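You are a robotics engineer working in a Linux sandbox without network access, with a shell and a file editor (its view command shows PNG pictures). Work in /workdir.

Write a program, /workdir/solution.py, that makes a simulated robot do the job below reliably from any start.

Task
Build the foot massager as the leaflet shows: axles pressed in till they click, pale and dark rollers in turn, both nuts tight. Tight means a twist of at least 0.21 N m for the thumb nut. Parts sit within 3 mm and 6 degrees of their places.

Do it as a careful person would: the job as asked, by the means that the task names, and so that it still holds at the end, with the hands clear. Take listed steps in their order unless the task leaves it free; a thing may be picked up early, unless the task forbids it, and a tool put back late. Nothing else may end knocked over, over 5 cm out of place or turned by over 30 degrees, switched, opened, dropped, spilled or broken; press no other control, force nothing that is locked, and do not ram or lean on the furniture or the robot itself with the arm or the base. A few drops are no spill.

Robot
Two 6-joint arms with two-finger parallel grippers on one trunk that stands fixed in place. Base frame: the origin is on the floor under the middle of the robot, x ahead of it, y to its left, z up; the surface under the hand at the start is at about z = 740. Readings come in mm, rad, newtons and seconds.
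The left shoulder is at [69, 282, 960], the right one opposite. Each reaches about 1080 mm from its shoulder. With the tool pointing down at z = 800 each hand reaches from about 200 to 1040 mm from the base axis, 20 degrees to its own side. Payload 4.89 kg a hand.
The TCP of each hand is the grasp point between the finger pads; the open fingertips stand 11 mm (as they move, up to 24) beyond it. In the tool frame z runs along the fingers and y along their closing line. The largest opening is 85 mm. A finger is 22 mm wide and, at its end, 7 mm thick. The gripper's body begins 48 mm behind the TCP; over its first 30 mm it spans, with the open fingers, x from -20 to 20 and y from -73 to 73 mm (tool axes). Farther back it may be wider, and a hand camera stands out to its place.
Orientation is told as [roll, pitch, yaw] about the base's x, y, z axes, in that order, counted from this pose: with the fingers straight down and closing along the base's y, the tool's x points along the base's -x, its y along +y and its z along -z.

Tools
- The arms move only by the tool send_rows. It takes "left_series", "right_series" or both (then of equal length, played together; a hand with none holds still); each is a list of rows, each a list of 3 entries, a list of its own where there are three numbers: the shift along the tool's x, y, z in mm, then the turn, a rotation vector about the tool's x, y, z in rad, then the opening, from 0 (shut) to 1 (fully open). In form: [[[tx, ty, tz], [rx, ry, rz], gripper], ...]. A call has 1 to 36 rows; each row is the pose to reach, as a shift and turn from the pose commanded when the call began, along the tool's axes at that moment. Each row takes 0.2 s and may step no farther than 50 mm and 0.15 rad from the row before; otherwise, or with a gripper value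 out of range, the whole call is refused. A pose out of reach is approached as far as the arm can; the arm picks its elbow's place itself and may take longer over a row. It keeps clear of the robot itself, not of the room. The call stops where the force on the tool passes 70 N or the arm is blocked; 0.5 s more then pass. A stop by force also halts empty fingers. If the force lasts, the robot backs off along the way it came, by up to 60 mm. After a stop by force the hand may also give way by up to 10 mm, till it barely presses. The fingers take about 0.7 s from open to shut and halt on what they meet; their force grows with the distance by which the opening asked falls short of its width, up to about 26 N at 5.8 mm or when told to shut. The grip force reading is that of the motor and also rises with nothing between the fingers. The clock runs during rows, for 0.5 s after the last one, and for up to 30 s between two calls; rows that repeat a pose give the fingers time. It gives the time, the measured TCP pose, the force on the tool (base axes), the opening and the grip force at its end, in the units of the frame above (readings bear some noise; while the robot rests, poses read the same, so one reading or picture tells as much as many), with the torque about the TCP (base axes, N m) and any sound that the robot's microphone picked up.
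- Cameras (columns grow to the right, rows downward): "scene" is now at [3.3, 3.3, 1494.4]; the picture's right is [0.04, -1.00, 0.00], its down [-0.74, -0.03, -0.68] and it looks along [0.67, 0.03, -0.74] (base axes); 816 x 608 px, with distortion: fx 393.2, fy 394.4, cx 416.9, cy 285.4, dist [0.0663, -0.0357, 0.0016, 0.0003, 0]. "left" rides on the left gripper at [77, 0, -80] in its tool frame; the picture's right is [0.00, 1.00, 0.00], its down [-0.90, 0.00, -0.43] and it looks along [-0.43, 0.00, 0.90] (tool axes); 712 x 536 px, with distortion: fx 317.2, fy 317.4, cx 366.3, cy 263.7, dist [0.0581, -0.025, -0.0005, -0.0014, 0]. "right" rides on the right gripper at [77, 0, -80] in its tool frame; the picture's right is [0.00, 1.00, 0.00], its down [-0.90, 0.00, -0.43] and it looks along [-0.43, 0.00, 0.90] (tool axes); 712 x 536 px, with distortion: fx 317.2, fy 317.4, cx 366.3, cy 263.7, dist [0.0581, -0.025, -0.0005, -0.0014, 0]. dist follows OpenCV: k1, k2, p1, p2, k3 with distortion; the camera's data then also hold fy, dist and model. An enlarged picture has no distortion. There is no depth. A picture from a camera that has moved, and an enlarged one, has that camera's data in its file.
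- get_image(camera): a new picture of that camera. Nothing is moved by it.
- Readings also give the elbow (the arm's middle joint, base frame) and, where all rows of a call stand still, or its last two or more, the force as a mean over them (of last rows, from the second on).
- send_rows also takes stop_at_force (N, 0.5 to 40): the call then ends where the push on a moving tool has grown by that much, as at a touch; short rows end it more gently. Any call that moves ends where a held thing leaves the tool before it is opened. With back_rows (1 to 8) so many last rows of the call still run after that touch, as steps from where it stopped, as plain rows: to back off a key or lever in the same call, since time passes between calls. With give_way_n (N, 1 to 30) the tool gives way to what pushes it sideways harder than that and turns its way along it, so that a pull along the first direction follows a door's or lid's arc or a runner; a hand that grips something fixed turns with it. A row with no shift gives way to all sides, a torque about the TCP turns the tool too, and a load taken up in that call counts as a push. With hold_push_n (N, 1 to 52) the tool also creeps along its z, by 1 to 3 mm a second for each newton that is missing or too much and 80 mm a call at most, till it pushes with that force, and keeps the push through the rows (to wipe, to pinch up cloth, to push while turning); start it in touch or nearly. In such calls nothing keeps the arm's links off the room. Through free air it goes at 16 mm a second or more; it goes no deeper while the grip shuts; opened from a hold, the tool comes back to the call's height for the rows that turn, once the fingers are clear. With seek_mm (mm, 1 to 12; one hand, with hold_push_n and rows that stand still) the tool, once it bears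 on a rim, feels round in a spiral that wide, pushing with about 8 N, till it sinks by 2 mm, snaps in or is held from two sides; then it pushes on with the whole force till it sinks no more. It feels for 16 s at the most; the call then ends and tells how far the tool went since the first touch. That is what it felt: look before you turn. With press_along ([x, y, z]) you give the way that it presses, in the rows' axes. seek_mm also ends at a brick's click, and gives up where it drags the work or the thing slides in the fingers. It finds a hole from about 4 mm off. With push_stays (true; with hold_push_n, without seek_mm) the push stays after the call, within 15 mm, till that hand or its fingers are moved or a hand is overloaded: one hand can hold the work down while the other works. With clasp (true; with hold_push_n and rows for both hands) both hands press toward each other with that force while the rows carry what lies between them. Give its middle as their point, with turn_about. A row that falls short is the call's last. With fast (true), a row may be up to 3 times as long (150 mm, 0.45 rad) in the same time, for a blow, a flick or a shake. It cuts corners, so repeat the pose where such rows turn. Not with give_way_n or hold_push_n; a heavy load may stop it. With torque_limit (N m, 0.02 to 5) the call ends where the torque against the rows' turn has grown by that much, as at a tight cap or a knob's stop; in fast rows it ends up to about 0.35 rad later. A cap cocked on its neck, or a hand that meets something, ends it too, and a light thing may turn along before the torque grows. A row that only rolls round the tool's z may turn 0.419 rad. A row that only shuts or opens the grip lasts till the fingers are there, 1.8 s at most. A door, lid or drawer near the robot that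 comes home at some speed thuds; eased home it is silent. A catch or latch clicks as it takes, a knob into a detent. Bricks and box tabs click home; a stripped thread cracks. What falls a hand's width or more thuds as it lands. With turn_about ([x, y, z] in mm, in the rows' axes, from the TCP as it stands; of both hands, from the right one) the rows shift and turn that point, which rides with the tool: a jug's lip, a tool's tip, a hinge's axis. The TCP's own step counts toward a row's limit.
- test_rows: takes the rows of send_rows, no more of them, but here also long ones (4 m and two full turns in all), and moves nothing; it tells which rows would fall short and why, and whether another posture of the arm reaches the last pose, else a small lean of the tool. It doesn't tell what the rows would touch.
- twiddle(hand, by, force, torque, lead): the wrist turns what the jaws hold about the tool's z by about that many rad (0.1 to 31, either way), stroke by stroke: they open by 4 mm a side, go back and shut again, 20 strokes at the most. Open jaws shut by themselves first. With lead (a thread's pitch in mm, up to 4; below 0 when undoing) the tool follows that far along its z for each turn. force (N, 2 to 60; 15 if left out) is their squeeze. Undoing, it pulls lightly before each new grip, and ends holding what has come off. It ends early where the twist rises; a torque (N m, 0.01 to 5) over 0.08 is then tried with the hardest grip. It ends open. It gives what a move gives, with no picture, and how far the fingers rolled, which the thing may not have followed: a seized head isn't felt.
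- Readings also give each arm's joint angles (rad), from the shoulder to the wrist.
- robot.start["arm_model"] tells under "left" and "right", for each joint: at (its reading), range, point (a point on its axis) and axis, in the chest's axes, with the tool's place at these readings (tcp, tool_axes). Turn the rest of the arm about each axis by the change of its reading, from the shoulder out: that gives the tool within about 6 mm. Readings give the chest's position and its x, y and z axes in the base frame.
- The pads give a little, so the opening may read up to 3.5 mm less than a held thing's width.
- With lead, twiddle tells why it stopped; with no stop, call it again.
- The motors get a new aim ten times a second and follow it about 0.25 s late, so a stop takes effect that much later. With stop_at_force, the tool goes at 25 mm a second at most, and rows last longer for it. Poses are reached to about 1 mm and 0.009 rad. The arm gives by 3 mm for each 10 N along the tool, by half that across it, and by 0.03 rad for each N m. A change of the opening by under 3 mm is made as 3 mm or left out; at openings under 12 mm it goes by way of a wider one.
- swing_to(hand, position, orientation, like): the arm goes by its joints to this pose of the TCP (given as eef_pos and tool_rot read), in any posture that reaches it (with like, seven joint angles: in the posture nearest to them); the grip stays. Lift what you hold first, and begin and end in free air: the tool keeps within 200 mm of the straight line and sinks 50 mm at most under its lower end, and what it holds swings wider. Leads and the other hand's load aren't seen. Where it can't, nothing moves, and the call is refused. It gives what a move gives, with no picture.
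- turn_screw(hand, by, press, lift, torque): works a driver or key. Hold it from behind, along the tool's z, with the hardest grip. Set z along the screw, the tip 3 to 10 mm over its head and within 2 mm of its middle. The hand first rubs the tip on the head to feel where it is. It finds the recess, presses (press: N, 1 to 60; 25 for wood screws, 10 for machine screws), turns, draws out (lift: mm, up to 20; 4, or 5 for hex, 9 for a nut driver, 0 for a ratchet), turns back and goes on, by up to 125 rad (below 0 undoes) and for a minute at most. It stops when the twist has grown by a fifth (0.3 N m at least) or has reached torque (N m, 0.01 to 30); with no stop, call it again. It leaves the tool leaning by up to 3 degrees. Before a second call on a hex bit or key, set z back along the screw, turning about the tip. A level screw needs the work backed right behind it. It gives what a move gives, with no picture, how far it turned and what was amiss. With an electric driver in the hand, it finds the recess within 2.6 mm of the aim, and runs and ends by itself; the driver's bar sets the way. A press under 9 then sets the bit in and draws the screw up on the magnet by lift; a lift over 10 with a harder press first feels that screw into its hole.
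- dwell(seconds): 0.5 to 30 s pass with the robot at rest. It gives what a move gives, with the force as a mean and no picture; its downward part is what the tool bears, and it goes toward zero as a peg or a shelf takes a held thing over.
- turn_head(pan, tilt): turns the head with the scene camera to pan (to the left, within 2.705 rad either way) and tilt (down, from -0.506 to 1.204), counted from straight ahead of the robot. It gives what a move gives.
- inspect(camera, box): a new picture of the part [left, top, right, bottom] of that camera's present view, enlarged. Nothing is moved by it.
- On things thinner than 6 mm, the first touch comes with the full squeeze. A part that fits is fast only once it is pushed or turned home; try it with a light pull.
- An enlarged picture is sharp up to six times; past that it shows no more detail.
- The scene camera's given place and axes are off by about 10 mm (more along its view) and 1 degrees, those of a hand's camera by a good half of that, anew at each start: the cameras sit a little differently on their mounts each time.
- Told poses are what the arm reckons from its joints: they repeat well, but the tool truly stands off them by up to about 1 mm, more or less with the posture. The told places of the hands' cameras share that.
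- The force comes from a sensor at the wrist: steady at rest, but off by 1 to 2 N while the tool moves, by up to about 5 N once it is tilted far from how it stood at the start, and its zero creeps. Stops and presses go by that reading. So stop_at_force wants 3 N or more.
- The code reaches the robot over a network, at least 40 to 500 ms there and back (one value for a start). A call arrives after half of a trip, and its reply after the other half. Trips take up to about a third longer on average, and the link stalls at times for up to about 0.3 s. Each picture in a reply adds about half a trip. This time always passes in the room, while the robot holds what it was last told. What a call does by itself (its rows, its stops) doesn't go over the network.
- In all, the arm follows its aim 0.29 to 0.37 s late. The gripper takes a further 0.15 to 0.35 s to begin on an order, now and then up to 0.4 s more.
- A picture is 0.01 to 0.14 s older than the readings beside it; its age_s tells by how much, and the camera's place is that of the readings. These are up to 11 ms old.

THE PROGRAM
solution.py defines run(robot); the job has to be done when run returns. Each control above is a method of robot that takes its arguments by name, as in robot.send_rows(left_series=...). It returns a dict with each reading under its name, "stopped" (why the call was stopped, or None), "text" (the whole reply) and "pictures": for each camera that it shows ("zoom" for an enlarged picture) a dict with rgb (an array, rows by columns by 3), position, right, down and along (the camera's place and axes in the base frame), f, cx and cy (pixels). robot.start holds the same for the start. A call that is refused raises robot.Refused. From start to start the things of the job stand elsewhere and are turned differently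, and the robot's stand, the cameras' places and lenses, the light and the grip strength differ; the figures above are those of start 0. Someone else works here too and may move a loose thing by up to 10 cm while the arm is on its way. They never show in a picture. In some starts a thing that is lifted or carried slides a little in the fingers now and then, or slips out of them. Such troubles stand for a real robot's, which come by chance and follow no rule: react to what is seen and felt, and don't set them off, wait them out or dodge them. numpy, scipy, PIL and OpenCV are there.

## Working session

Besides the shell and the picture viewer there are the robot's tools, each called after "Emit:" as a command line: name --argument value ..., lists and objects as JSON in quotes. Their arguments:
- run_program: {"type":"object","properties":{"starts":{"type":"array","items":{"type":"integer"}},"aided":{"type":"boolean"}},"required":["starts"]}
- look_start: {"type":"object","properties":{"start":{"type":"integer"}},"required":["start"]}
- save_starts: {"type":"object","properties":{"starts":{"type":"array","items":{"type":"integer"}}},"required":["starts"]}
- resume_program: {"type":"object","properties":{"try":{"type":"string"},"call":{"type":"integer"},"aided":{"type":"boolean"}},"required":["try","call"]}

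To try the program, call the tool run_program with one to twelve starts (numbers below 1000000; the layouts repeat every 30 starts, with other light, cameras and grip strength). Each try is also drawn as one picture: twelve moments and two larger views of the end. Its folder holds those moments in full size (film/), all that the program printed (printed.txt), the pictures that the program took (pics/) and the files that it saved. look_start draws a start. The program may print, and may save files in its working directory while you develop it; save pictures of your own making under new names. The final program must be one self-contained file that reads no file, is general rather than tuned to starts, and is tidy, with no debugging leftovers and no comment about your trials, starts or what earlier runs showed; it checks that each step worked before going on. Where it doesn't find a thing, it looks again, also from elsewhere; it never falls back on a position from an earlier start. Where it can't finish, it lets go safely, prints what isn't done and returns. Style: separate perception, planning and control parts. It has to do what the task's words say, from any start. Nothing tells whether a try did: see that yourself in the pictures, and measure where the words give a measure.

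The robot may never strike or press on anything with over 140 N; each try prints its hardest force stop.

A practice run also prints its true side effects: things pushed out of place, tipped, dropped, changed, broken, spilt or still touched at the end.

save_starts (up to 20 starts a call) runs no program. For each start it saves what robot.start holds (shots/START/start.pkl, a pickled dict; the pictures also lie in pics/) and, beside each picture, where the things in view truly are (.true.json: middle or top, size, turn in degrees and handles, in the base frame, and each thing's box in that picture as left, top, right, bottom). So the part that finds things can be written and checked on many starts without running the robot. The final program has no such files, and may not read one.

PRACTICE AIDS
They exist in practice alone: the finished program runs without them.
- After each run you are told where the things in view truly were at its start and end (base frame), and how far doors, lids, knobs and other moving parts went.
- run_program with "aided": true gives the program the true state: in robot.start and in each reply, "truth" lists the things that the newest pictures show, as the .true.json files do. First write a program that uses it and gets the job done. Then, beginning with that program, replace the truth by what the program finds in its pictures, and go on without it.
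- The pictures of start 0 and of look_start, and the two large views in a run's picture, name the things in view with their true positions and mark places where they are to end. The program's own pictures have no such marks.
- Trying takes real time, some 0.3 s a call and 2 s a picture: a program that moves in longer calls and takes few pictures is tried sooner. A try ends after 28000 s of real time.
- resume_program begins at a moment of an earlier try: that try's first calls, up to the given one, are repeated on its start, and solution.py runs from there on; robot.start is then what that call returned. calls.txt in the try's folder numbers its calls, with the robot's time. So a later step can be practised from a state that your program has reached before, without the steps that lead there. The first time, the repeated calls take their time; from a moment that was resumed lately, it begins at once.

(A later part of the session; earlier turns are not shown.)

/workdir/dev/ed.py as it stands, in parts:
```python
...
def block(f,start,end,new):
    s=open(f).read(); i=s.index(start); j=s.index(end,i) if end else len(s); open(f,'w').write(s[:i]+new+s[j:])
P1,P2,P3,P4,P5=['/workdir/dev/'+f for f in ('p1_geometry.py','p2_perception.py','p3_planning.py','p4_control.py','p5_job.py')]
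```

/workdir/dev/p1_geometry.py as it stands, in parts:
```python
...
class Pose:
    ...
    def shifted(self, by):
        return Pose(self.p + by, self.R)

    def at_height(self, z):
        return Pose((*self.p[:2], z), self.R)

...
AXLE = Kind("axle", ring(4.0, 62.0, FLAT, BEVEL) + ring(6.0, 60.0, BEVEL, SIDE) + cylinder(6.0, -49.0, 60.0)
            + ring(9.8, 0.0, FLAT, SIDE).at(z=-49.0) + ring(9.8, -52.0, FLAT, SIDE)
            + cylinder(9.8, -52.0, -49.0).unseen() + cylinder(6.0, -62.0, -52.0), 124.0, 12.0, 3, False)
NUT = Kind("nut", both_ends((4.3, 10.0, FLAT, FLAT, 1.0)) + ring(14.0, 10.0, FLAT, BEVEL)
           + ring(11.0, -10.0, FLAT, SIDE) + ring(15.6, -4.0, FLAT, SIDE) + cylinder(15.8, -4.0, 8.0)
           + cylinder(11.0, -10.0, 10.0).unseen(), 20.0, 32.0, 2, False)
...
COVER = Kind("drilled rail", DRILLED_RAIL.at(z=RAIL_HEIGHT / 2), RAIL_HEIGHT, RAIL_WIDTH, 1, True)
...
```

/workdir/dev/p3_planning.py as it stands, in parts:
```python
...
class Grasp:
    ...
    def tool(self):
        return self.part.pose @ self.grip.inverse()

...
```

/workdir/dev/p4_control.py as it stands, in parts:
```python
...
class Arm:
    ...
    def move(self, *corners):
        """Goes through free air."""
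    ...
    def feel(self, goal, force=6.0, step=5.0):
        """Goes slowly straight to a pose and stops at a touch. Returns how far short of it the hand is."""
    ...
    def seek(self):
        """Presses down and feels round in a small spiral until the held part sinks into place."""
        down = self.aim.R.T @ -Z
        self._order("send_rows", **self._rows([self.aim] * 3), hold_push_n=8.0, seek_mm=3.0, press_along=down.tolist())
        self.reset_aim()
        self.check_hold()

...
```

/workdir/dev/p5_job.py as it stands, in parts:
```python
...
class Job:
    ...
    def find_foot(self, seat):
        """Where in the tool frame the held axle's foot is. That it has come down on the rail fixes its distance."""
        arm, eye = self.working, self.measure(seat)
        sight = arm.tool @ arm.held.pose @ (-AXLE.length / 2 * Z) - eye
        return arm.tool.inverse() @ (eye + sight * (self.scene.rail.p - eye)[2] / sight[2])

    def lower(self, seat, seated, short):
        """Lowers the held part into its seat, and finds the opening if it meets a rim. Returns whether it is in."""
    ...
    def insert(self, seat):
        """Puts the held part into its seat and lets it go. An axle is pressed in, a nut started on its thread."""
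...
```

```bash
cd /workdir; wc -l dev/p[1-5]*.py; cat dev/tmp.py; grep -n "def " dev/p5_job.py
```

```text
   393 dev/p1_geometry.py
   620 dev/p2_perception.py
   436 dev/p3_planning.py
   179 dev/p4_control.py
   491 dev/p5_job.py
  2119 total
ATTEMPTS = 1
def main(job):
    S = leaflet_steps()
    _lu = Job.line_up
    def lu(s, seat):
        seated, plan = _lu(s, seat); return seated.shifted((0.4, 1.0, 0)), plan
    Job.line_up = lu
    job.keep_trying(partial(job.complete, S[2]))
    print('secured', len(job.secured))
12:    def __init__(self, robot):
23:    def ranked(self, plans):
29:    def take_turn(self, side):
37:    def park(self, arm):
41:    def way_to(self, arm, goal):
45:    def travel(self, arm, goal, opening=None):
57:    def can_travel(self, arm, goal, *further):
62:    def find_rails(self):
80:    def get_bearings(self):
106:    def photograph(self, side, wide):
115:    def find_loose(self, views):
140:    def take_stock(self, seat):
155:    def check_seat(self, seat, view):
165:    def choose_grasp(self, scene, parts, leads_to_seat):
178:    def confirm(self, part):
187:    def pick(self, grasp):
202:    def set_down(self, arm, taker, keep_clear=()):
218:    def lay_aside(self, part, keep_clear=()):
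226:    def make_room(self):
232:    def nudge(self, parts):
245:    def fetch(self, seat):
262:    def measure(self, seat):
282:    def line_up(self, seat):
308:    def find_foot(self, seat):
314:    def lower(self, seat, seated, short):
338:    def insert(self, seat):
355:    def fill(self, seat):
372:    def press_home(self, seat):
385:    def steady_frame(self, arm, seat):
387:        def best_hold():
406:    def tighten(self, seat):
436:    def is_done(self, seat):
439:    def complete(self, seat):
446:    def free_hands(self):
454:    def recover(self, seat):
458:    def withdraw(self):
463:    def keep_trying(self, step, remedy=None):
476:    def run(self):
490:def run(robot):
```

```bash
cd /workdir; cat dev/p5_job.py
```

```text
# ======================================================================================================
# The job
# ======================================================================================================

ATTEMPTS = 10
TIGHTENING_TORQUE, PROOF_TORQUE = 0.32, 0.27    # N m; a nut counts as tight from 0.21


class Job:
    def __init__(self, robot):
        self.robot = robot
        self.arms = {side: Arm(robot, side) for side in (RIGHT, LEFT)}
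        self.first_views = [arm.view_of(robot.start["pictures"][arm.name]) for arm in self.arms.values()]
        self.scene = None
        self.working = None     # the arm whose turn it is
        self.out = set()        # the sides whose arms are out over the table
        self.secured = set()    # axles that have clicked and nuts that are tight
        self.setbacks = 0       # in the present step
        self.dice = np.random.default_rng(0)

    def ranked(self, plans):
        """Plans with the cheapest first; after setbacks chance has a say, so that another way gets its turn."""
        return sorted(plans, key=lambda plan: plan.cost + min(self.setbacks, 4) * self.dice.random())

    # ------------------------------------------------------------------------------------- getting about

    def take_turn(self, side):
        """Gives the table to one arm; the other one parks."""
        if -side in self.out:
            self.park(self.arms[-side])
        self.out.add(side)
        self.working = self.arms[side]
        return self.working

    def park(self, arm):
        self.travel(arm, parking_pose(self.scene.middle, arm.side), FULL_OPENING)
        self.out.discard(arm.side)

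    def way_to(self, arm, goal):
        opening = arm.held.kind.width if arm.held else FULL_OPENING
        return route(self.scene, arm.side, arm.aim, goal, opening, arm.load())

    def travel(self, arm, goal, opening=None):
        """Up, across, and carefully down to a pose; the jaws change on the way across."""
        corners = self.way_to(arm, goal)
        if arm.held:
            corners.insert(0, arm.aim.shifted(np.clip(corners[0].p[2] - arm.aim.p[2], 0.0, 14.0) * Z))
        if opening is not None and opening != arm.opening:
            arm.move(*corners[:-1])
            corners, arm.opening = corners[-1:], opening
        arm.move(*corners)
        if arm.aim.p[2] > goal.p[2] + 1.0 and arm.feel(goal) > 0.0:
            raise Setback("something was in the hand's way")

    def can_travel(self, arm, goal, *further):
        return arm.reaches(*self.way_to(arm, goal), goal, *further)

    # ------------------------------------------------------------------------------------ looking around

    def find_rails(self):
        """Rough poses of the rod rail and the drilled rail, seen from where the hands start or from elsewhere."""
        shapes = (ROD_RAIL, DRILLED_RAIL)
        views, self.first_views = self.first_views, []
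        matches = [find_rail(shape, views) for shape in shapes]
        for side, x, y in ((RIGHT, 600.0, -60.0), (RIGHT, 720.0, -140.0), (LEFT, 600.0, 120.0), (LEFT, 720.0, 200.0)):
            if min(match.support for match in matches) > 0.7:
                break
            for arm, goal in ((self.arms[-side], parking_pose(np.zeros(3), -side)),
                              (self.arms[side], Pose((x, y, 1080.0), tool_axes(0.0)))):
                arm.move(arm.aim.at_height(goal.p[2]), goal)
            views = [self.arms[side].look()]
            matches = [max(match, find_rail(shape, views), key=lambda m: m.support)
                       for shape, match in zip(shapes, matches)]
        if min(match.support for match in matches) < 0.5:
            raise Setback("the rails are not to be seen")
        return [match.pose for match in matches]

    def get_bearings(self):
        """Finds the rails, measures on them how each camera sits, and finds the loose parts."""
        rail, cover = self.find_rails()
        rail = rail if rail.R[1, 0] > 0 else rail @ Pose(R=turn(Z * np.pi))
        middle = np.array([*(rail.p + cover.p)[:2] / 2, TABLE])
        self.scene = scene = Scene(middle, rail)
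        self.out, views = {LEFT, RIGHT}, {}
        for side in (RIGHT, LEFT):
            arm, sights = self.take_turn(side), []
            for pose in calibration_poses(middle):
                self.travel(arm, pose)
                sights.append(arm.look())
            for _ in range(2):
                correction, (scene.rail, cover), misfit = calibrate(
                    sights, [(ROD_RAIL, ROD_RAIL_HOLES, scene.rail), (DRILLED_RAIL, DRILLED_RAIL_HOLES, cover)])
            if misfit > 0.6:
                raise Setback(f"the {arm.name} camera's pictures of the rails disagree")
            arm.correction = correction
            views[side] = self.photograph(side, wide=False)
        scene.loose = [Part(COVER, cover.shifted(-RAIL_HEIGHT / 2 * Z))]
        scene.leaflet = find_leaflet([(shots[0], shots[k]) for shots in views.values() for k in (1, 3)])
        scene.ground = Ground(middle, sum(views.values(), []))
        self.find_loose(views)
        scene.stands = [STANDS[part.kind].surface() + (*part.pose.p[:2], BOARD)
                        for part in scene.loose if part.kind in STANDS and part.pose.tilt < 0.1]

    def photograph(self, side, wide):
        """Views of one half of the table; after setbacks they are taken from somewhat other places."""
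        arm, views = self.take_turn(side), []
        middle = self.scene.middle + min(self.setbacks, 4) * self.dice.uniform((-12, -12, -5), (12, 12, 5))
        for pose in survey_poses(middle, side, wide):
            self.travel(arm, pose, FULL_OPENING)
            views.append(arm.look())
        return views

    def find_loose(self, views):
        """Adds to the scene those of the missing parts that show in each side's views."""
        scene, all_views = self.scene, sum(views.values(), [])
        for view in all_views:
            view.colour_map(None)
            view.cover(scene.pieces(rails=False))
        if scene.missing(COVER):
            match = find_rail(DRILLED_RAIL, all_views)
            if match.support > 0.6:
                scene.loose.append(Part(COVER, match.pose.shifted(-RAIL_HEIGHT / 2 * Z)))
        spots = scene.middle[:2] + lattice(np.arange(-260.0, 440.0, 2.0), span(680.0, 2.0))
        spots, y = spots[scene.ground.contains(spots)], scene.middle[1]
        searches = [(shots, spots[side * (spots[:, 1] - y) > -40.0]) for side, shots in views.items()]
        leniency = 0.035 * np.clip(self.setbacks - 1, 0, 4)     # for a fallen part that was sought in vain before
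        for upright, kind in product((True, False), KINDS):
            if wanted := scene.missing(kind):
                upright = upright and kind is not NUT
                bar = needed_evidence(kind, upright) - leniency * (kind.slender and not upright)
                scene.loose += find_parts(kind, searches, upright, wanted, scene.allows, bar)
        if scene.accounted_for() or not scene.ground.seen.any():    # a part that wasn't found would pass for a board
            for view in all_views:
                view.cover(scene.pieces(rails=True))
            for side, shots in views.items():
                scene.ground.update(shots, (y, y + 700.0 * side))

    def take_stock(self, seat):
        """Looks the table over anew, ever more widely, until every part is accounted for."""
        scene, first = self.scene, self.working.side
        for side, wide in ((first, False), (-first, False), (-first, True), (first, True)):
            views = self.photograph(side, wide)
            seated = self.check_seat(seat, views[0])
            scene.loose = [part for part in scene.loose
                           if part.kind is not COVER and scene.side_of(part.pose.p) != side]
            self.find_loose({side: views})
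            if seated and seat not in scene.built and scene.missing(seat.kind):
                scene.built.append(seat)
            if scene.accounted_for():
                return
        scene.refuted.clear()

    def check_seat(self, seat, view):
        """Finds the assembly again, and returns the pose of the part in that seat, or None if it is empty."""
        scene = self.scene
        others = [other for other in scene.built if other != seat]
        rail = track_assembly(others + [seat], scene.rail, [view]) or track_assembly(others, scene.rail, [view])
        scene.rail = rail or scene.rail
        return find_seated(seat, others, scene.rail, [view])

    # ------------------------------------------------------------------------------------ handling parts

    def choose_grasp(self, scene, parts, leads_to_seat):
        """The best grasp in reach of any of these parts, or None; the arm at work goes on if it can."""
        grasps = []
        for straight in (True, False):
            for part, side in product(parts, self.arms):
                for grasp in plan_grasps(scene, part, side, straight, leads_to_seat):
                    grasp.cost += 5.0 * (side != self.working.side) + 6.0 * (side != scene.side_of(part.pose.p))
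                    grasps.append(grasp)
            for grasp in self.ranked(grasp for grasp in grasps if grasp.direct or not straight)[:25]:
                if self.can_travel(self.take_turn(grasp.side), grasp.tool.backed(APPROACH), grasp.tool):
                    return grasp
        return None

    def confirm(self, part):
        """Takes a close look at a loose part and notes its pose; if it isn't there, it is struck off."""
        seen = confirm_part(part, self.working.look())
        if seen is None:
            self.scene.loose.remove(part)
            self.scene.refuted.append(part)
            raise Setback(f"the {part.kind.name} is no longer where it was")
        part.pose = seen

    def pick(self, grasp):
        """Takes a loose part, after a last look at it."""
        arm, part, kind = self.working, grasp.part, grasp.part.kind
        self.travel(arm, grasp.tool.backed(APPROACH), kind.width + JAW_MARGIN)
        self.confirm(part)
        tool = Checker(self.scene, arm.side).off_the_floor(grasp.tool, kind.width)
        arm.move(tool.backed(APPROACH - 15.0))
        if arm.feel(tool) > 3.0:
            raise Setback(f"the fingers met something on their way to the {kind.name}")
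        arm.set_jaws(0.0)
        self.scene.loose.remove(part)
        grip = upright_grip(kind, arm.aim.inverse() @ part.pose)
        arm.held = Part(kind, Pose(grip.p * (1, 0, 1), swing(grip.axis, unit(grip.axis * (1, 0, 1))) @ grip.R))
        arm.check_hold()

    def set_down(self, arm, taker, keep_clear=()):
        """Leaves the held part on bare table, as nearly upright as the grip allows; failing that, where it is."""
        kind, grip = arm.held.kind, arm.held.pose
        plans = plan_set_down(self.scene, arm.side, kind, grip, arm.aim, taker, keep_clear)[:12]
        tool = next((tool for tool in plans if self.can_travel(arm, tool.shifted(12.0 * Z), tool)), None)
        if tool is None:
            tool = arm.aim.shifted((TABLE - (arm.aim @ arm.load())[:, 2].min()) * Z)
        else:
            self.travel(arm, tool.shifted(12.0 * Z))
        arm.feel(tool.shifted(-1.5 * Z), force=4.0, step=2.5)
        pose = arm.aim @ grip
        if kind is not COVER:
            pose = resting_pose(kind, Pose(pose.p, swing(Z, Z if pose.tilt < 0.45 else pose.axis)))
        arm.let_go()
        self.scene.loose.append(Part(kind, pose.shifted((TABLE - (pose @ kind.shape.surface())[:, 2].min()) * Z)))

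    def lay_aside(self, part, keep_clear=()):
        """Moves a loose part to a free place on the table, if it can be taken."""
        kind = part.kind
        grasp = self.choose_grasp(self.scene, [part], lambda _, grip: not kind.slender and fits_seat(kind, grip))
        if grasp:
            self.pick(grasp)
            self.set_down(self.working, self.working.side, keep_clear)

    def make_room(self):
        """Lays the drilled rail aside if it would be hard to get at later."""
        for part in list(self.scene.loose):
            if part.kind is COVER and too_close(self.scene, part, self.working.side):
                self.lay_aside(part)

    def nudge(self, parts):
        """Pushes one of these parts a little way with the shut fingertips."""
        plans = [plan for part, side in product(parts, self.arms) for plan in plan_nudges(self.scene, part, side)]
        for plan in self.ranked(plans)[:12]:
            arm = self.take_turn(plan.side)
            if self.can_travel(arm, plan.start.backed(APPROACH), plan.start, plan.end):
                self.travel(arm, plan.start.backed(APPROACH), 0.0)
                self.confirm(plan.part)
                if arm.feel(plan.start) < 3.0:
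                    arm.feel(plan.end, force=5.0)
                arm.move(arm.aim.backed(APPROACH))
                return

    def fetch(self, seat):
        """Picks up a loose part for a seat. If it is hemmed in, other parts are laid aside or it is pushed clear."""
        scene, leads_to_seat = self.scene, seat_test(self.scene, seat)
        parts = [part for part in scene.loose if part.kind is seat.kind]
        if not parts:
            raise Setback(f"no {seat.kind.name} is to be seen")
        grasp = self.choose_grasp(scene, parts, leads_to_seat)
        if grasp is None and (wish := self.choose_grasp(replace(scene, loose=[]), parts, leads_to_seat)):
            for other in in_the_way(scene, wish):
                self.lay_aside(other, keep_clear=wish.swept())
            grasp = self.choose_grasp(scene, [wish.part], leads_to_seat)
        if grasp is None:
            self.nudge(parts)
            scene.loose = [part for part in scene.loose if part not in parts]
            raise Setback(f"the {seat.kind.name} can't be taken where it lay")
        self.pick(grasp)

    def measure(self, seat):
        """Measures the held part and the assembly in the same pictures. Returns the camera's place."""
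        arm, scene, held = self.working, self.scene, self.working.held
        views = [arm.look()]
        if seat.kind is not COVER:
            mouth = scene.rail @ (seat.pose.p + (seat.stroke - seat.kind.length / 2) * Z)
            around = mouth + lattice((-14.0, 14.0), (-14.0, 14.0), [0.0])
            views.append(arm.look_closely(views[0], np.vstack([arm.tool @ held.surface(), around])))
        match = locate_held(held.kind, held.pose, arm.tool, views)
        if match.support < 0.4:
            raise Setback(f"the {held.kind.name} doesn't sit in the hand as it should")
        held.pose = arm.tool.inverse() @ match.pose
        for view in views:
            view.cover(match.pose @ piece for piece in held.kind.shape.pieces())
        rail = track_assembly(scene.built, scene.rail, views)
        if rail is None:
            raise Setback("the rod rail is not where it was")
        scene.rail = rail
        return views[0].pose.p

    def line_up(self, seat):
        """Brings the held part over its seat, in line with it. Returns the seated pose to command, and the plan."""
        arm, scene = self.working, self.scene
        plan, tolerance = None, {AXLE: 0.009, SLEEVE: 0.009, COVER: (0.012, 0.012, 0.005)}.get(seat.kind, 0.03)
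        for leeway in (1.0, 1.2, 1.5, 2.0, 2.5):
            if not fits_seat(seat.kind, arm.held.pose):
                raise Setback(f"the {seat.kind.name} has shifted in the fingers")
            if plan is None:
                plans = self.ranked(plan_placements(scene, arm.side, seat, arm.held.pose))[:8]
                plan = next((p for p in plans if self.can_travel(arm, viewing_pose(seat, p.seated), p.seated)), None)
                if plan is None:
                    raise Setback(f"the hand can't get at the place of the {seat}")
                self.travel(arm, viewing_pose(seat, plan.seated))
            self.measure(seat)
            wanted = seating_pose(seat, scene.rail, arm.held.pose, arm.tool.R)
            error = turn_vector(wanted.R @ arm.tool.R.T)
            strayed = np.linalg.norm(wanted.p - plan.seated.p) > 20.0 or np.linalg.norm(error) > 0.15
            if strayed or overreach(arm.side, wanted.shifted((seat.stroke + 8.0) * Z)) > 0.5:
                plan = None
            elif (np.abs(error) / leeway > tolerance).any():
                arm.move(viewing_pose(seat, Pose(wanted.p, turn(error) @ arm.aim.R)))
            else:
                foot = arm.held.pose @ (-seat.kind.length / 2 * Z)
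                return Pose(wanted @ foot - arm.tool.R @ foot, arm.aim.R), plan
        raise Setback(f"the {seat.kind.name} won't line up")

    def find_foot(self, seat):
        """Where in the tool frame the held axle's foot is. That it has come down on the rail fixes its distance."""
        arm, eye = self.working, self.measure(seat)
        sight = arm.tool @ arm.held.pose @ (-AXLE.length / 2 * Z) - eye
        return arm.tool.inverse() @ (eye + sight * (self.scene.rail.p - eye)[2] / sight[2])

    def lower(self, seat, seated, short):
        """Lowers the held part into its seat, and finds the opening if it meets a rim. Returns whether it is in."""
        arm, kind = self.working, seat.kind
        deep_enough = seated.p[2] + short + (10.5 if kind is NUT else 4.0)
        unbent = arm.tool.R     # the wrist gives a little under a push
        for _ in range(5):
            start = seated.shifted((seat.stroke + 8.0) * Z)
            arm.move(*([start.at_height(arm.aim.p[2])] if kind is COVER else []), start)
            arm.sounds = ""
            arm.feel(seated.shifted((short or -3.0) * Z), force=7.0, step=2.5 if seat.stroke < 35.0 else 5.0)
            if arm.aim.p[2] > deep_enough and kind in (SLEEVE, COVER):
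                arm.seek()
            if arm.aim.p[2] <= deep_enough:
                return True
            if kind is not AXLE:
                break
            foot = seated.p + unbent @ self.find_foot(seat)
            miss = (self.scene.rail @ (seat.x * X) - foot) * (1, 1, 0)
            if np.linalg.norm(miss) > 6.0:
                break
            seated = seated.shifted(miss)
        arm.move(arm.aim.at_height(start.p[2]))
        return False

    def insert(self, seat):
        """Puts the held part into its seat and lets it go. An axle is pressed in, a nut started on its thread."""
        arm, kind = self.working, seat.kind
        for _ in range(3):
            seated, plan = self.line_up(seat)
            if self.lower(seat, seated, plan.short):
                break
        else:
            raise Setback(f"the {seat} won't go in")
        if kind is AXLE:
            arm.feel(arm.aim.at_height(seated.p[2] - 16.0), force=30.0, step=2.0)
            if "snap" in arm.sounds:
                self.secured.add(seat)
        elif kind is NUT:
            arm.twiddle(torque=0.06)
        arm.let_go()

    def fill(self, seat):
        """Puts a part into a seat. One that lies wrong, or is for the other hand, goes by way of the table."""
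        for _ in range(5):
            self.fetch(seat)
            arm, leads_to_seat = self.working, seat_test(self.scene, seat)
            if leads_to_seat(arm.side, arm.held.pose):
                self.insert(seat)
                if not self.check_seat(seat, arm.look()):
                    raise Setback(f"the {seat} doesn't show in its place")
                self.scene.built.append(seat)
                return
            grip = usual_grip(seat.kind, aslant=seat.kind.slender and tipping(seat.kind, arm.held.pose)[1] > 0)
            self.set_down(arm, arm.side if leads_to_seat(arm.side, grip) else -arm.side)
        raise Setback(f"the {seat.kind.name} can't be taken the right way")

    # ---------------------------------------------------------------------------------- making parts fast

    def press_home(self, seat):
        """Presses on an axle that wasn't heard to click, with the shut fingertips and twice the force it takes."""
        arm, rail = self.working, self.scene.rail
        top = Pose(rail @ (seat.x, 0.0, AXLE_TOP), tool_axes(rail.heading + np.pi * (arm.side == LEFT)))
        top = top.backed(fingertip(0.0))
        self.travel(arm, top.backed(25.0), 0.0)
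        arm.sounds = ""
        arm.feel(top.backed(-25.0), force=40.0, step=2.0)
        flush = abs(arm.measured().p[2] - top.p[2]) < 2.0
        arm.move(top.backed(25.0))
        if "snap" not in arm.sounds and not flush:
            raise Setback(f"the {seat} doesn't click")

    def steady_frame(self, arm, seat):
        """Takes hold of the drilled rail's end, so that the frame can't turn along with the far nut."""
        def best_hold():
            checker = Checker(self.scene, arm.side)
            return max(steadying_poses(self.scene.rail, arm.side),
                       key=lambda tool: (strain(arm.side, tool) < np.inf, checker.gap(way_out(tool), opening, 5.0)))

        opening = RAIL_WIDTH + JAW_MARGIN
        for _ in range(3):
            self.travel(arm, best_hold().backed(APPROACH), opening)
            self.check_seat(seat, arm.look())
            if np.linalg.norm(best_hold().backed(APPROACH).p - arm.aim.p) < 5.0:
                break
        hold = best_hold()
        arm.move(hold.backed(APPROACH - 10.0))
        if arm.feel(hold) > 3.0:
            raise Setback("the fingers met something on their way to the frame")
        arm.set_jaws(0.0)
        if abs(arm.reading("width") - RAIL_WIDTH) > 4.0:
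            raise Setback("the frame is not in the hand")

    def tighten(self, seat):
        """One hand steadies the frame while the other screws a nut down, and then tries its twist."""
        side = LEFT if seat.x > 0 else RIGHT
        self.steady_frame(self.take_turn(-side), seat)
        arm = self.working = self.arms[side]
        self.out.add(side)
        scene, yaw = self.scene, self.scene.rail.heading + np.pi * (side == LEFT)
        self.travel(arm, turning_pose(scene.rail, seat, 0.0, yaw).backed(APPROACH), NUT.width + JAW_MARGIN)
        nut = self.check_seat(seat, arm.look())
        if nut is None:
            scene.built.remove(seat)
            raise Setback(f"the {seat} is not on its rod")
        grip = turning_pose(scene.rail, seat, nut.p[2], yaw)
        arm.move(grip.backed(25.0))
        if arm.feel(grip) > 3.0:
            raise Setback(f"the fingers met something on their way to the {seat}")
        for _ in range(12):
            if arm.twiddle(TIGHTENING_TORQUE):
                break
            middle = arm.aim.backed(7.0 - fingertip(NUT.width)).p[2]
            arm.move(turning_pose(scene.rail, seat, middle, tool_yaw(side, arm.aim)))
        tight = arm.resists(PROOF_TORQUE)
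        arm.let_go()
        nut = self.check_seat(seat, arm.look())
        self.arms[-side].let_go()
        if not tight or nut is None or (scene.rail.inverse() @ nut.p)[2] > seat.z + 2.5:
            raise Setback(f"the {seat} is not tight")

    # ----------------------------------------------------------------------------------- the whole task

    def is_done(self, seat):
        return seat in (self.secured if seat.kind in (AXLE, NUT) else self.scene.built if self.scene else ())

    def complete(self, seat):
        if seat not in self.scene.built:
            self.fill(seat)
        if not self.is_done(seat):
            (self.press_home if seat.kind is AXLE else self.tighten)(seat)
            self.secured.add(seat)

    def free_hands(self):
        """Puts down or lets go whatever the hands have, and draws them back."""
        for arm in (self.arms[side] for side in self.out):
            if arm.held:
                self.set_down(arm, arm.side)
            elif arm.aim.p[2] < SKY + 20.0:
                arm.let_go()

    def recover(self, seat):
        self.free_hands()
        self.take_stock(seat)

    def withdraw(self):
        self.free_hands()
        for side in list(self.out):
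            self.park(self.arms[side])

    def keep_trying(self, step, remedy=None):
        """Runs a step until it works, with a remedy after each setback. Returns whether it did."""
        for attempt in range(ATTEMPTS):
            self.setbacks = attempt
            try:
                if attempt and remedy:
                    remedy()
                step()
                return True
            except (Setback, self.robot.Refused, ValueError, cv2.error) as setback:     # or an unusable picture
                print(f"Setback: {setback}.")
        return False

    def run(self):
        seats = leaflet_steps()
        cover = next(seat for seat in seats if seat.kind is COVER)
        if self.keep_trying(self.get_bearings):
            self.keep_trying(self.make_room, partial(self.recover, cover))
            for seat in seats:
                if not self.keep_trying(partial(self.complete, seat), partial(self.recover, seat)):
                    break
        undone = [str(seat) for seat in seats if not self.is_done(seat)]
        if not self.keep_trying(self.withdraw):
            undone.append("drawing the hands clear")
        print(f"Not done: {', '.join(undone)}." if undone else "The foot massager is built and both nuts are tight.")


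def run(robot):
    Job(robot).run()
```

```bash
cd /workdir; cat dev/p4_control.py; grep -n "STEEPEST\|def usual_grip\|def fits_seat\|def tipping" -A3 dev/p3_planning.py | head -80; tail -40 runs/026_start15/log.txt | cut -c1-220
```

```text
# ======================================================================================================
# Control
# ======================================================================================================

THREAD_PITCH = 1.25


class Setback(Exception):
    """A step went otherwise than planned."""


class Arm:
    """One arm with its gripper and camera.

    Rows count from the pose last commanded, which the robot doesn't tell. `aim` follows it by dead reckoning
    and is drawn toward `tool`, the pose in which the latest picture was taken.
    """

    def __init__(self, robot, side):
        self.robot, self.side = robot, side
        self.name = "left" if side == LEFT else "right"
        self.reply = robot.start
        self.opening = FULL_OPENING
        self.held = None            # a Part whose pose is in the tool frame
        self.sounds = ""
        self.correction = Pose()
        self.mounts = []
        self.reset_aim()

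    def reading(self, name):
        return np.array(self.reply[f"{self.name}_{name}"])

    def measured(self):
        axes = Rotation.from_euler("xyz", self.reading("tool_rot")).as_matrix() @ POINTING_DOWN
        return Pose(self.reading("eef_pos"), axes)

    def reset_aim(self):
        self.aim = self.tool = self.measured()
        self.sightings = 1

    def load(self):
        return self.held.surface() if self.held else np.zeros((0, 3))

    # ------------------------------------------------------------------------------------------ pictures

    def view_of(self, picture):
        """A picture of this hand's camera as a view with the gripper masked."""
        view = View(picture, self.correction)
        mount = self.measured().inverse() @ view.told
        self.mounts.append(np.r_[mount.p, turn_vector(mount.R)])
        mount = np.median(self.mounts, axis=0)
        self.tool = view.told @ Pose(mount[:3], turn(mount[3:])).inverse()
        view.cover(self.tool @ box for box in gripper_points(float(self.reading("width")))[:9])
        return view

    def look(self):
        view = self.view_of(self.robot.get_image(camera=self.name)["pictures"][self.name])
        self.sightings += 1
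        shift, twist = self.tool.p - self.aim.p, turn_vector(self.tool.R @ self.aim.R.T)
        gain = 1.0 if np.linalg.norm(shift) > 1.5 else 0.5
        self.aim = Pose(self.aim.p + gain * shift, turn(max(1 / self.sightings, 0.15) * twist) @ self.aim.R)
        return view

    def look_closely(self, view, points):
        """An enlarged picture of the part of the present view that shows the points."""
        pixels = view.project(points)
        size = np.minimum(view.size, view.size * max(((np.ptp(pixels, axis=0) + 16) / view.size).max(), 1 / 5))
        corner = np.clip((pixels.min(0) + pixels.max(0) - size) / 2, 0, view.size - size)
        box = [int(value) for value in (*corner, *(corner + size))]
        return self.view_of(self.robot.inspect(camera=self.name, box=box)["pictures"]["zoom"])

    # --------------------------------------------------------------------------------------------- moves

    def _rows(self, poses):
        """The poses as rows; a turn of more than half a circle keeps its sense."""
        rows, twist = [], np.zeros(3)
        for step in (self.aim.inverse() @ pose for pose in poses):
            short = turn_vector(step.R)
            ways = np.array([short, short - 2 * np.pi * unit(short)])
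            twist = ways[np.argmin(np.linalg.norm(ways - twist, axis=1))]
            rows.append([step.p.tolist(), twist.tolist(), self.opening / FULL_OPENING])
        return {f"{self.name}_series": rows}

    def _path(self, corners, step=45.0):
        poses = [self.aim]
        for corner in corners:
            for pose in line(self.side, poses[-1], corner, step) + [corner]:
                poses += line(self.side, poses[-1], within_reach(self.side, pose), step + 4.0, 0.148)
        return poses[1:]

    def _order(self, control, **arguments):
        """Calls one of the robot's controls. Returns why it stopped early, or None."""
        try:
            self.reply = getattr(self.robot, control)(**arguments)
        except self.robot.Refused as refusal:
            self.reply = self.robot.dwell(seconds=0.5)
            self.reset_aim()
            raise Setback(str(refusal)) from refusal
        self.sounds += str(self.reply.get("heard", ""))
        return self.reply["stopped"]

    def _follow(self, poses, **options):
        """Sends poses in as few calls as may be. Returns why the robot stopped early, or None."""
        while poses:
            turned = np.cumsum([np.linalg.norm(turn_vector(a.R.T @ b.R)) for a, b in zip([self.aim] + poses, poses)])
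            count = min(36, int((turned < 2.9).sum()))
            stop = self._order("send_rows", **self._rows(poses[:count]), **options)
            if stop:
                return stop
            self.aim, poses = poses[count - 1], poses[count:]
        return None

    def check_hold(self):
        if self.held and self.opening == 0 and abs(self.reading("width") - self.held.kind.width) > 4.0:
            name, self.held = self.held.kind.name, None
            raise Setback(f"the {name} is not in the hand")

    def reaches(self, *corners):
        path = self._path(corners, step=150.0)
        return "every row is in reach" in self.robot.test_rows(**self._rows(path[::-(1 + len(path) // 20)][::-1]))

    def move(self, *corners):
        """Goes through free air."""
        if not corners:
            return
        stop = self._follow(self._path(corners))
        if stop or np.linalg.norm(self.measured().p - self.aim.p) > 8.0:
            self.reset_aim()
            self.check_hold()
            raise Setback(f"the {self.name} hand was held up: {stop or 'out of reach'}")
        self.check_hold()

    def feel(self, goal, force=6.0, step=5.0):
        """Goes slowly straight to a pose and stops at a touch. Returns how far short of it the hand is."""
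        start = self.aim
        stop = self._follow(self._path([goal], step), stop_at_force=force)
        if stop:
            way = unit(goal.p - start.p)
            self.aim = goal.shifted(way * ((self.measured().p - goal.p) @ way))
            if "as much as was asked" not in stop:
                self.reset_aim()
                self.set_jaws(self.opening)
        self.check_hold()
        return float(np.linalg.norm(goal.p - self.aim.p)) if stop else 0.0

    def set_jaws(self, opening):
        self.opening = min(opening, FULL_OPENING)
        if self._follow([self.aim]):
            self.reset_aim()

    def let_go(self):
        """Opens the jaws a little and draws them off what they were round."""
        self.held = None
        self.set_jaws(max(self.opening, float(self.reading("width")) + 9.0))
        self.move(self.aim.backed(APPROACH))

    def seek(self):
        """Presses down and feels round in a small spiral until the held part sinks into place."""
        down = self.aim.R.T @ -Z
        self._order("send_rows", **self._rows([self.aim] * 3), hold_push_n=8.0, seek_mm=3.0, press_along=down.tolist())
        self.reset_aim()
        self.check_hold()

    def twiddle(self, torque):
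        """Screws the nut between the jaws down by two strokes; they end open. Returns whether the twist stopped it."""
        self.held = None
        stop = self._order("twiddle", hand=self.name, by=4.9, force=15.0, torque=torque, lead=THREAD_PITCH)
        self.reset_aim()
        self.opening = float(self.reading("width"))
        return bool(stop)

    def resists(self, torque):
        """Whether what is between the jaws bears that twist within a small turn."""
        self.set_jaws(0.0)
        stop = self._follow([self.aim @ Pose(R=turn(Z * a)) for a in np.arange(1, 16) * 0.02], torque_limit=torque)
        self.reset_aim()
        return "torque grew" in (stop or "")
10:STEEPEST = np.radians(57.0)                                 # the tool's largest lean
11-JAW_MARGIN = 14.0                                           # how much wider than a part the jaws open to take it
12-APPROACH = 45.0                                             # how far from a grasp the hand stops to look
13-
--
117:def fits_seat(kind, grip):
118-    """Whether a part held like this can go to its seat without being taken anew."""
119-    if kind.slender:
120-        pad = grip.inverse() @ (fingertip(kind.width) * Z)
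121:        return -STEEPEST < pitch_of(grip) < 0.3 and pad[2] > kind.length / 2 - 45.0
122-    pitch, offset = {COVER: (0.3, 25.0), NUT: (0.1, 3.0)}.get(kind, (0.3, 7.0))
123-    return abs(pitch_of(grip)) < pitch and abs(grip.p[0]) < offset
124-
--
126:def tipping(kind, grip):
127-    """The tool's pitch that sets a held part down, as nearly upright as can be, and the part's tilt then.
128-
129-    If no pitch sets it down gently, the tilt is infinite.
--
137:            if abs(lean) < STEEPEST and (surface @ up).min() - (gripper @ up).min() < 5.0:
138-                return lean, tilt
139-    return 0.0, np.inf
140-
--
190:        if np.pi - tool.tilt > STEEPEST or abs(tool.R[2, 1]) > (0.1 if lying else 0.8) or strain(side, tool) == np.inf:
191-            continue
192-        height, tool = tool.p[2], checker.off_the_floor(tool, kind.width)
193-        grip = upright_grip(kind, tool.inverse() @ part.pose)
--
261:def usual_grip(kind, aslant):
262-    """The grip in which a part is best taken: straight on, or aslant if it lies on its side."""
263-    pad, pitch = fingertip(kind.width) - 6.0, np.radians(-50.0 if aslant else 0.0)
264-    return (next(holds(kind, straight=True)).backed(-pad) @ Pose(R=turn(Y * pitch))).backed(pad).inverse()
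    locate_held 0.6s s0.91 v0.90 d[ 0.13  0.1  -0.3 ] r[-0.47 10.22  0.7 ] grip [32.21  0.28 49.28]
    track_level 0.1s 4 s0.83 v0.91
    track_level 0.1s 110 s0.83 v0.91
    track_assembly 0.3s d[0.   0.19 0.17] r[-0.58  0.26 -0.86] at [704.97  -6.24 756.99]
    foot [83.6  -0.21 83.87] off [ 1.2  -0.48 -0.08]
  #134 358.0 send l n2  [690.8, 52.3, 881.5] [-0.002, -0.962, -0.36] F [-0.4, 1.0, 1.1] M -0.13 w 11.7 42.7  
  #135 360.5 send l n10 {'stop_at_force': 7.0} [691.3, 52.0, 873.2] [-0.005, -0.967, -0.356] F [0.1, 0.7, 2.0] M -0.09 w 11.7 43.0 stopped in row 7 (left hand): TOUCH 
  #136 look d[-0.32 -0.63  0.11] r[-3.93 -3.52 -2.55]
    locate_held 0.6s s0.90 v0.90 d[ 0.28  0.08 -0.4 ] r[-0.79  5.88  1.19] grip [32.49  0.35 48.88]
    track_level 0.0s 4 s0.85 v0.91
    track_level 0.1s 110 s0.85 v0.91
    track_assembly 0.2s d[ 0.04 -0.24 -0.1 ] r[ 0.23 -0.02  0.52] at [705.01  -6.48 756.89]
    foot [84.08 -0.05 83.  ] off [ 1.09  0.21 -0.06]
  #138 364.1 send l n2  [692.0, 52.1, 881.6] [0.005, -0.953, -0.365] F [-0.9, 1.1, 0.9] M -0.13 w 11.7 42.7  
  #139 366.5 send l n10 {'stop_at_force': 7.0} [692.0, 52.2, 873.4] [0.005, -0.962, -0.365] F [0.1, 0.6, 2.5] M -0.08 w 11.7 42.7 stopped in row 7 (left hand): TOUCH 
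  #140 look d[-0.34 -0.11 -0.09] r[ 3.36 -1.5  -2.3 ]
    locate_held 0.6s s0.90 v0.89 d[ 0.24 -0.03 -0.37] r[-0.05 10.42  0.08] grip [32.73  0.32 48.51]
    track_level 0.1s 4 s0.82 v0.91
    track_level 0.2s 110 s0.82 v0.91
    track_assembly 0.3s d[ 0.01 -0.08 -0.08] r[-0.07 -0.4  -0.5 ] at [705.02  -6.56 756.81]
    foot [84.68 -0.07 82.24] off [ 1.43 -0.95 -0.07]
  #142 370.2 send l n2  [692.9, 52.2, 881.6] [0.005, -0.958, -0.365] F [-0.7, 1.0, 1.3] M -0.13 w 11.7 43.0  
  #143 372.6 send l n10 {'stop_at_force': 7.0} [693.2, 51.9, 873.2] [0.003, -0.965, -0.363] F [0.4, 1.1, 2.6] M -0.12 w 11.7 43.4 stopped in row 7 (left hand): TOUCH 
  #144 look d[ 0.09  0.44 -0.22] r[ 0.72 -4.22 -2.21]
    locate_held 0.6s s0.92 v0.90 d[ 0.41  0.14 -0.5 ] r[-1.13  9.89  1.78] grip [33.14  0.46 48.01]
    track_level 0.1s 4 s0.86 v0.92
    track_level 0.2s 110 s0.86 v0.92
    track_assembly 0.3s d[0.02 0.46 0.02] r[0.3  0.53 0.65] at [705.04  -6.1  756.83]
    foot [85.42  0.2  80.8 ] off [ 1.1  -1.02 -0.05]
  #146 376.4 send l n2  [693.8, 50.5, 881.4] [0.002, -0.961, -0.361] F [-0.5, 1.0, 0.8] M -0.13 w 11.7 42.6  
  #147 378.9 send l n10 {'stop_at_force': 7.0} [694.4, 50.8, 873.0] [0.0, -0.967, -0.359] F [-0.1, 1.2, 2.3] M -0.15 w 11.7 43.1 stopped in row 7 (left hand): TOUCH 
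  #148 look d[-0.25 -0.62  0.13] r[-2.55 -5.59 -1.69]
    locate_held 0.6s s0.90 v0.90 d[ 0.25  0.02 -0.55] r[-0.07 16.65  0.11] grip [33.39  0.48 47.46]
    track_level 0.1s 4 s0.84 v0.91
    track_level 0.1s 110 s0.84 v0.91
    track_assembly 0.3s d[-0.09 -0.36  0.23] r[-0.29  0.25  0.83] at [704.96  -6.47 757.05]
    foot [86.22  0.23 79.35] off [ 1.23 -0.2  -0.07]
  #150 382.6 send l n2  [694.0, 50.9, 881.3] [-0.005, -0.956, -0.356] F [-0.7, 1.0, 0.5] M -0.12 w 11.7 43.2  
!! SETBACK the axle has shifted in the fingers
== END rss 186 cpu 14.175096637
```

```bash
cd /workdir; cat dev/build.py; cat dev/ed.py; cat dev/harness.py
```

```text
"""build.py [final | TRY CALL] [extra.py]"""
import sys
D='/workdir/dev/'
src=''.join(open(D+f).read() for f in ('p1_geometry.py','p2_perception.py','p3_planning.py','p4_control.py','p5_job.py'))
a=sys.argv[1:]
if a[:1]!=['final']:
    extra=open(a.pop()).read() if a and a[-1].endswith('.py') else 'def main(job): job.run()\n'
    src+=open(D+'harness.py').read()+f'RESUME = {(a[0],int(a[1])) if a else None}\n'+extra
compile(src,'solution.py','exec')
open('/workdir/solution.py','w').write(src)
def sub(f,a,b):
    s=open(f).read(); assert s.count(a)==1,(f,a,s.count(a)); open(f,'w').write(s.replace(a,b))
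def block(f,start,end,new):
    s=open(f).read(); i=s.index(start); j=s.index(end,i) if end else len(s); open(f,'w').write(s[:i]+new+s[j:])
P1,P2,P3,P4,P5=['/workdir/dev/'+f for f in ('p1_geometry.py','p2_perception.py','p3_planning.py','p4_control.py','p5_job.py')]


# ---------------------------------------------------------------- development harness (not in the final file)
import pickle, os, time, traceback, functools
np.set_printoptions(precision=2, suppress=True, linewidth=200)
class Stop(Exception): pass
LOG = None
def log(*a):
    print(*a, file=LOG, flush=True)
class Spy:
    def __init__(s, robot, n=0):
        s._r, s.n, s.start, s.Refused, s.t = robot, n, robot.start, robot.Refused, 0
    def __getattr__(s, name):
        f = getattr(s._r, name)
        def call(**k):
            r = f(**k); s.n += 1
            h = 'left' if 'left_series' in k or k.get('hand') == 'left' else 'right'
            if 'time' in r:
                s.t = r['time']
                opts = {a: b for a, b in k.items() if 'series' not in a and a != 'hand'}
                extra = {a: b for a, b in r.items() if not any(w in a for w in ('left', 'right', 'chest', 'head', 'text', 'time', 'stopped', 'pictures'))}
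                log(f"  #{s.n} {s.t} {name[:4]} {h[0]} n{len(k.get(h + '_series', []))}", opts or '', r[h + '_eef_pos'], r[h + '_tool_rot'], 'F', r[h + '_wrist_force'], 'M', r[h + '_moment'][2], 'w', r[h + '_width'], r[h + '_gripper_force'],
                    (r['stopped'] or '').replace('the force on the tool changed by as much as was asked; the commanded pose now lies on the row\'s line, as far along as the tool got', 'TOUCH'), extra or '')
            elif name == 'test_rows' and 'every row is in reach' not in r: log(f'  #{s.n} test', r['text'][:150])
            return r
        return call
def _spy_fn(name, fmt):
    f = globals()[name]
    def g(*a, **k):
        t = time.process_time(); r = f(*a, **k); log(f'    {name} {time.process_time() - t:.1f}s', fmt(r, *a, **k)); return r
    globals()[name] = g
def _dp(a, b): return f"d{a.p - b.p} r{turn_vector(a.R @ b.R.T) * 1000}" if a is not None else 'None'
_spy_fn('confirm_part', lambda r, part, view: f'{part.kind.name} {part.pose.p} t{np.degrees(part.pose.tilt):.0f} ' + _dp(r, part.pose))
_spy_fn('locate_held', lambda r, kind, grip, tool, views: f's{r.support:.2f} v{r.seen:.2f} ' + _dp(tool.inverse() @ r.pose, grip) + f' grip {(tool.inverse() @ r.pose).p}')
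_spy_fn('track_assembly', lambda r, built, pose, views: _dp(r, pose) + (f' at {r.p}' if r else ''))
_spy_fn('find_parts', lambda r, kind, searches, up, n, poss, bar: f'{kind.name} up={up} want {n}: ' + str([(p.pose.p.round().tolist(), round(np.degrees(p.pose.tilt))) for p in r]))
_spy_fn('calibrate', lambda r, *a: f'{r[0].p} {r[2]:.2f}')
_spy_fn('plan_placements', lambda r, *a: ' '.join(f'({tool_yaw(a[1], p.seated):.2f} {p.short:.0f} {p.cost:.1f})' for p in r[:3]))
_spy_fn('seated_match', lambda m, seat, built, rail, views: f'{seat} s{m.support:.2f} v{m.seen:.2f} c{colour_share(seat.kind, m.pose, views):.2f} d{m.pose.p - (rail @ seat.pose).p}')
_spy_fn('track_level', lambda m, shape, pose, views, along, across, twist: f'{along:.0f} s{m.support:.2f} v{m.seen:.2f}')
_spy_fn('find_rail', lambda m, shape, views: f's{m.support:.2f} v{m.seen:.2f} {m.pose.p}')
_look = Arm.look
def _look2(s):
    a = s.aim; v = _look(s); log(f'  #{s.robot.n} look', _dp(s.tool, a)); SHOTS.append((s.robot.n, v.told.p, s.tool.p, s.tool.R)); return v
SHOTS = []
Arm.look = _look2
_init = Setback.__init__
def _init2(s, *a): log('!! SETBACK', *a); _init(s, *a)
Setback.__init__ = _init2
KIND_BY_NAME = {k.name: k for k in KINDS + (COVER,)}
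class _P(pickle.Pickler):
    def persistent_id(s, o):
        if isinstance(o, Kind): return ('kind', o.name)
        if isinstance(o, Spy): return ('robot', '')
        if isinstance(o, type) and globals().get(o.__name__) is o and o.__module__ == Pose.__module__: return ('class', o.__name__)
class _U(pickle.Unpickler):
    robot = None
    def persistent_load(s, pid): return KIND_BY_NAME[pid[1]] if pid[0] == 'kind' else globals()[pid[1]] if pid[0] == 'class' else s.robot
def checkpoint(job):
    os.makedirs('state', exist_ok=True)
    with open(f'state/{job.robot.n}.pkl', 'wb') as f: _P(f).dump(job)
def restore(path, robot=None):
    u = _U(open(path, 'rb')); u.robot = robot; return u.load()
_kt = Job.keep_trying
def _kt2(s, step, remedy=None):
    def wrap_(f):
        def g():
            try: f()
            except (ValueError, cv2.error): log('!! ERROR', traceback.format_exc()); raise
        return f and g
    return _kt(s, wrap_(step), wrap_(remedy))
Job.keep_trying = _kt2
_fill = Job.fill
def _fill2(s, seat):
    log(f'== {seat} (call {s.robot.n}, t {s.robot.t})'); checkpoint(s); return _fill(s, seat)
Job.fill = _fill2
_recover = Job.recover
def _recover2(s, seat):
    log(f'== recover {seat} (call {s.robot.n}, t {s.robot.t})'); checkpoint(s); return _recover(s, seat)
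Job.recover = _recover2
_tighten = Job.tighten
def _tighten2(s, seat):
    log(f'== tighten {seat} (call {s.robot.n}, t {s.robot.t})'); checkpoint(s); return _tighten(s, seat)
Job.tighten = _tighten2
def run(robot):
    global LOG
    LOG = open('log.txt', 'w')
    if RESUME:
        spy = Spy(robot, RESUME[1]); job = restore(f'/workdir/runs/{RESUME[0]}/state/{RESUME[1]}.pkl', spy)
    else:
        spy = Spy(robot); job = Job(spy)
    try:
        main(job)
    except Stop:
        checkpoint(job); print('stopped at call', spy.n)
    except Exception:
        checkpoint(job); log(traceback.format_exc()); print(traceback.format_exc()[-300:], 'call', spy.n)
    import resource; log('== END rss', resource.getrusage(0).ru_maxrss // 1024, 'cpu', time.process_time())
_foot = Job.find_foot
def _foot2(s, seat):
    r = _foot(s, seat); log('    foot', r, 'off', s.scene.rail @ (seat.x * X) - s.working.tool @ r); return r
Job.find_foot = _foot2
```

```bash
cd /workdir; python3 - <<'E'
exec(open('/workdir/dev/ed.py').read())
block(P5,"    def lower(self, seat, seated, short):","    def insert(self, seat):",'''    def lower(self, seat, seated, short):
        """Lowers the held part into its seat, and finds the opening if it meets a rim. Returns whether it is in."""
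        arm, kind = self.working, seat.kind
        deep_enough = seated.p[2] + short + (10.5 if kind is NUT else 4.0)
        unbent = arm.tool.R     # the wrist gives a little under a push
        slant = unbent[:, 2] * (1, 1, 0) * (kind is AXLE)
        lead = 1.5 * slant      # the foot of an axle that is held aslant shies back as it touches
        for _ in range(5):
            start = seated.shifted(lead + (seat.stroke + 8.0) * Z)
            arm.move(*([start.at_height(arm.aim.p[2])] if kind is COVER else []), start)
            arm.sounds = ""
            arm.feel(seated.shifted(lead + (short or -3.0) * Z), force=7.0, step=2.5 if seat.stroke < 35.0 else 5.0)
            if arm.aim.p[2] > deep_enough and kind is not NUT and np.linalg.norm(slant) < 0.4:
                arm.seek()
            if arm.aim.p[2] <= deep_enough:
                return True
            if kind is not AXLE:
                break
            foot = seated.p + unbent @ self.find_foot(seat)
            miss = (self.scene.rail @ (seat.x * X) - foot) * (1, 1, 0)
            if np.linalg.norm(miss) > 6.0:
                break
            seated = seated.shifted(miss)
        arm.move(arm.aim.at_height(start.p[2]))
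        return False

''')
E
python3 dev/build.py 022_start15 101 dev/tmp.py
```

```text
(no output)
```

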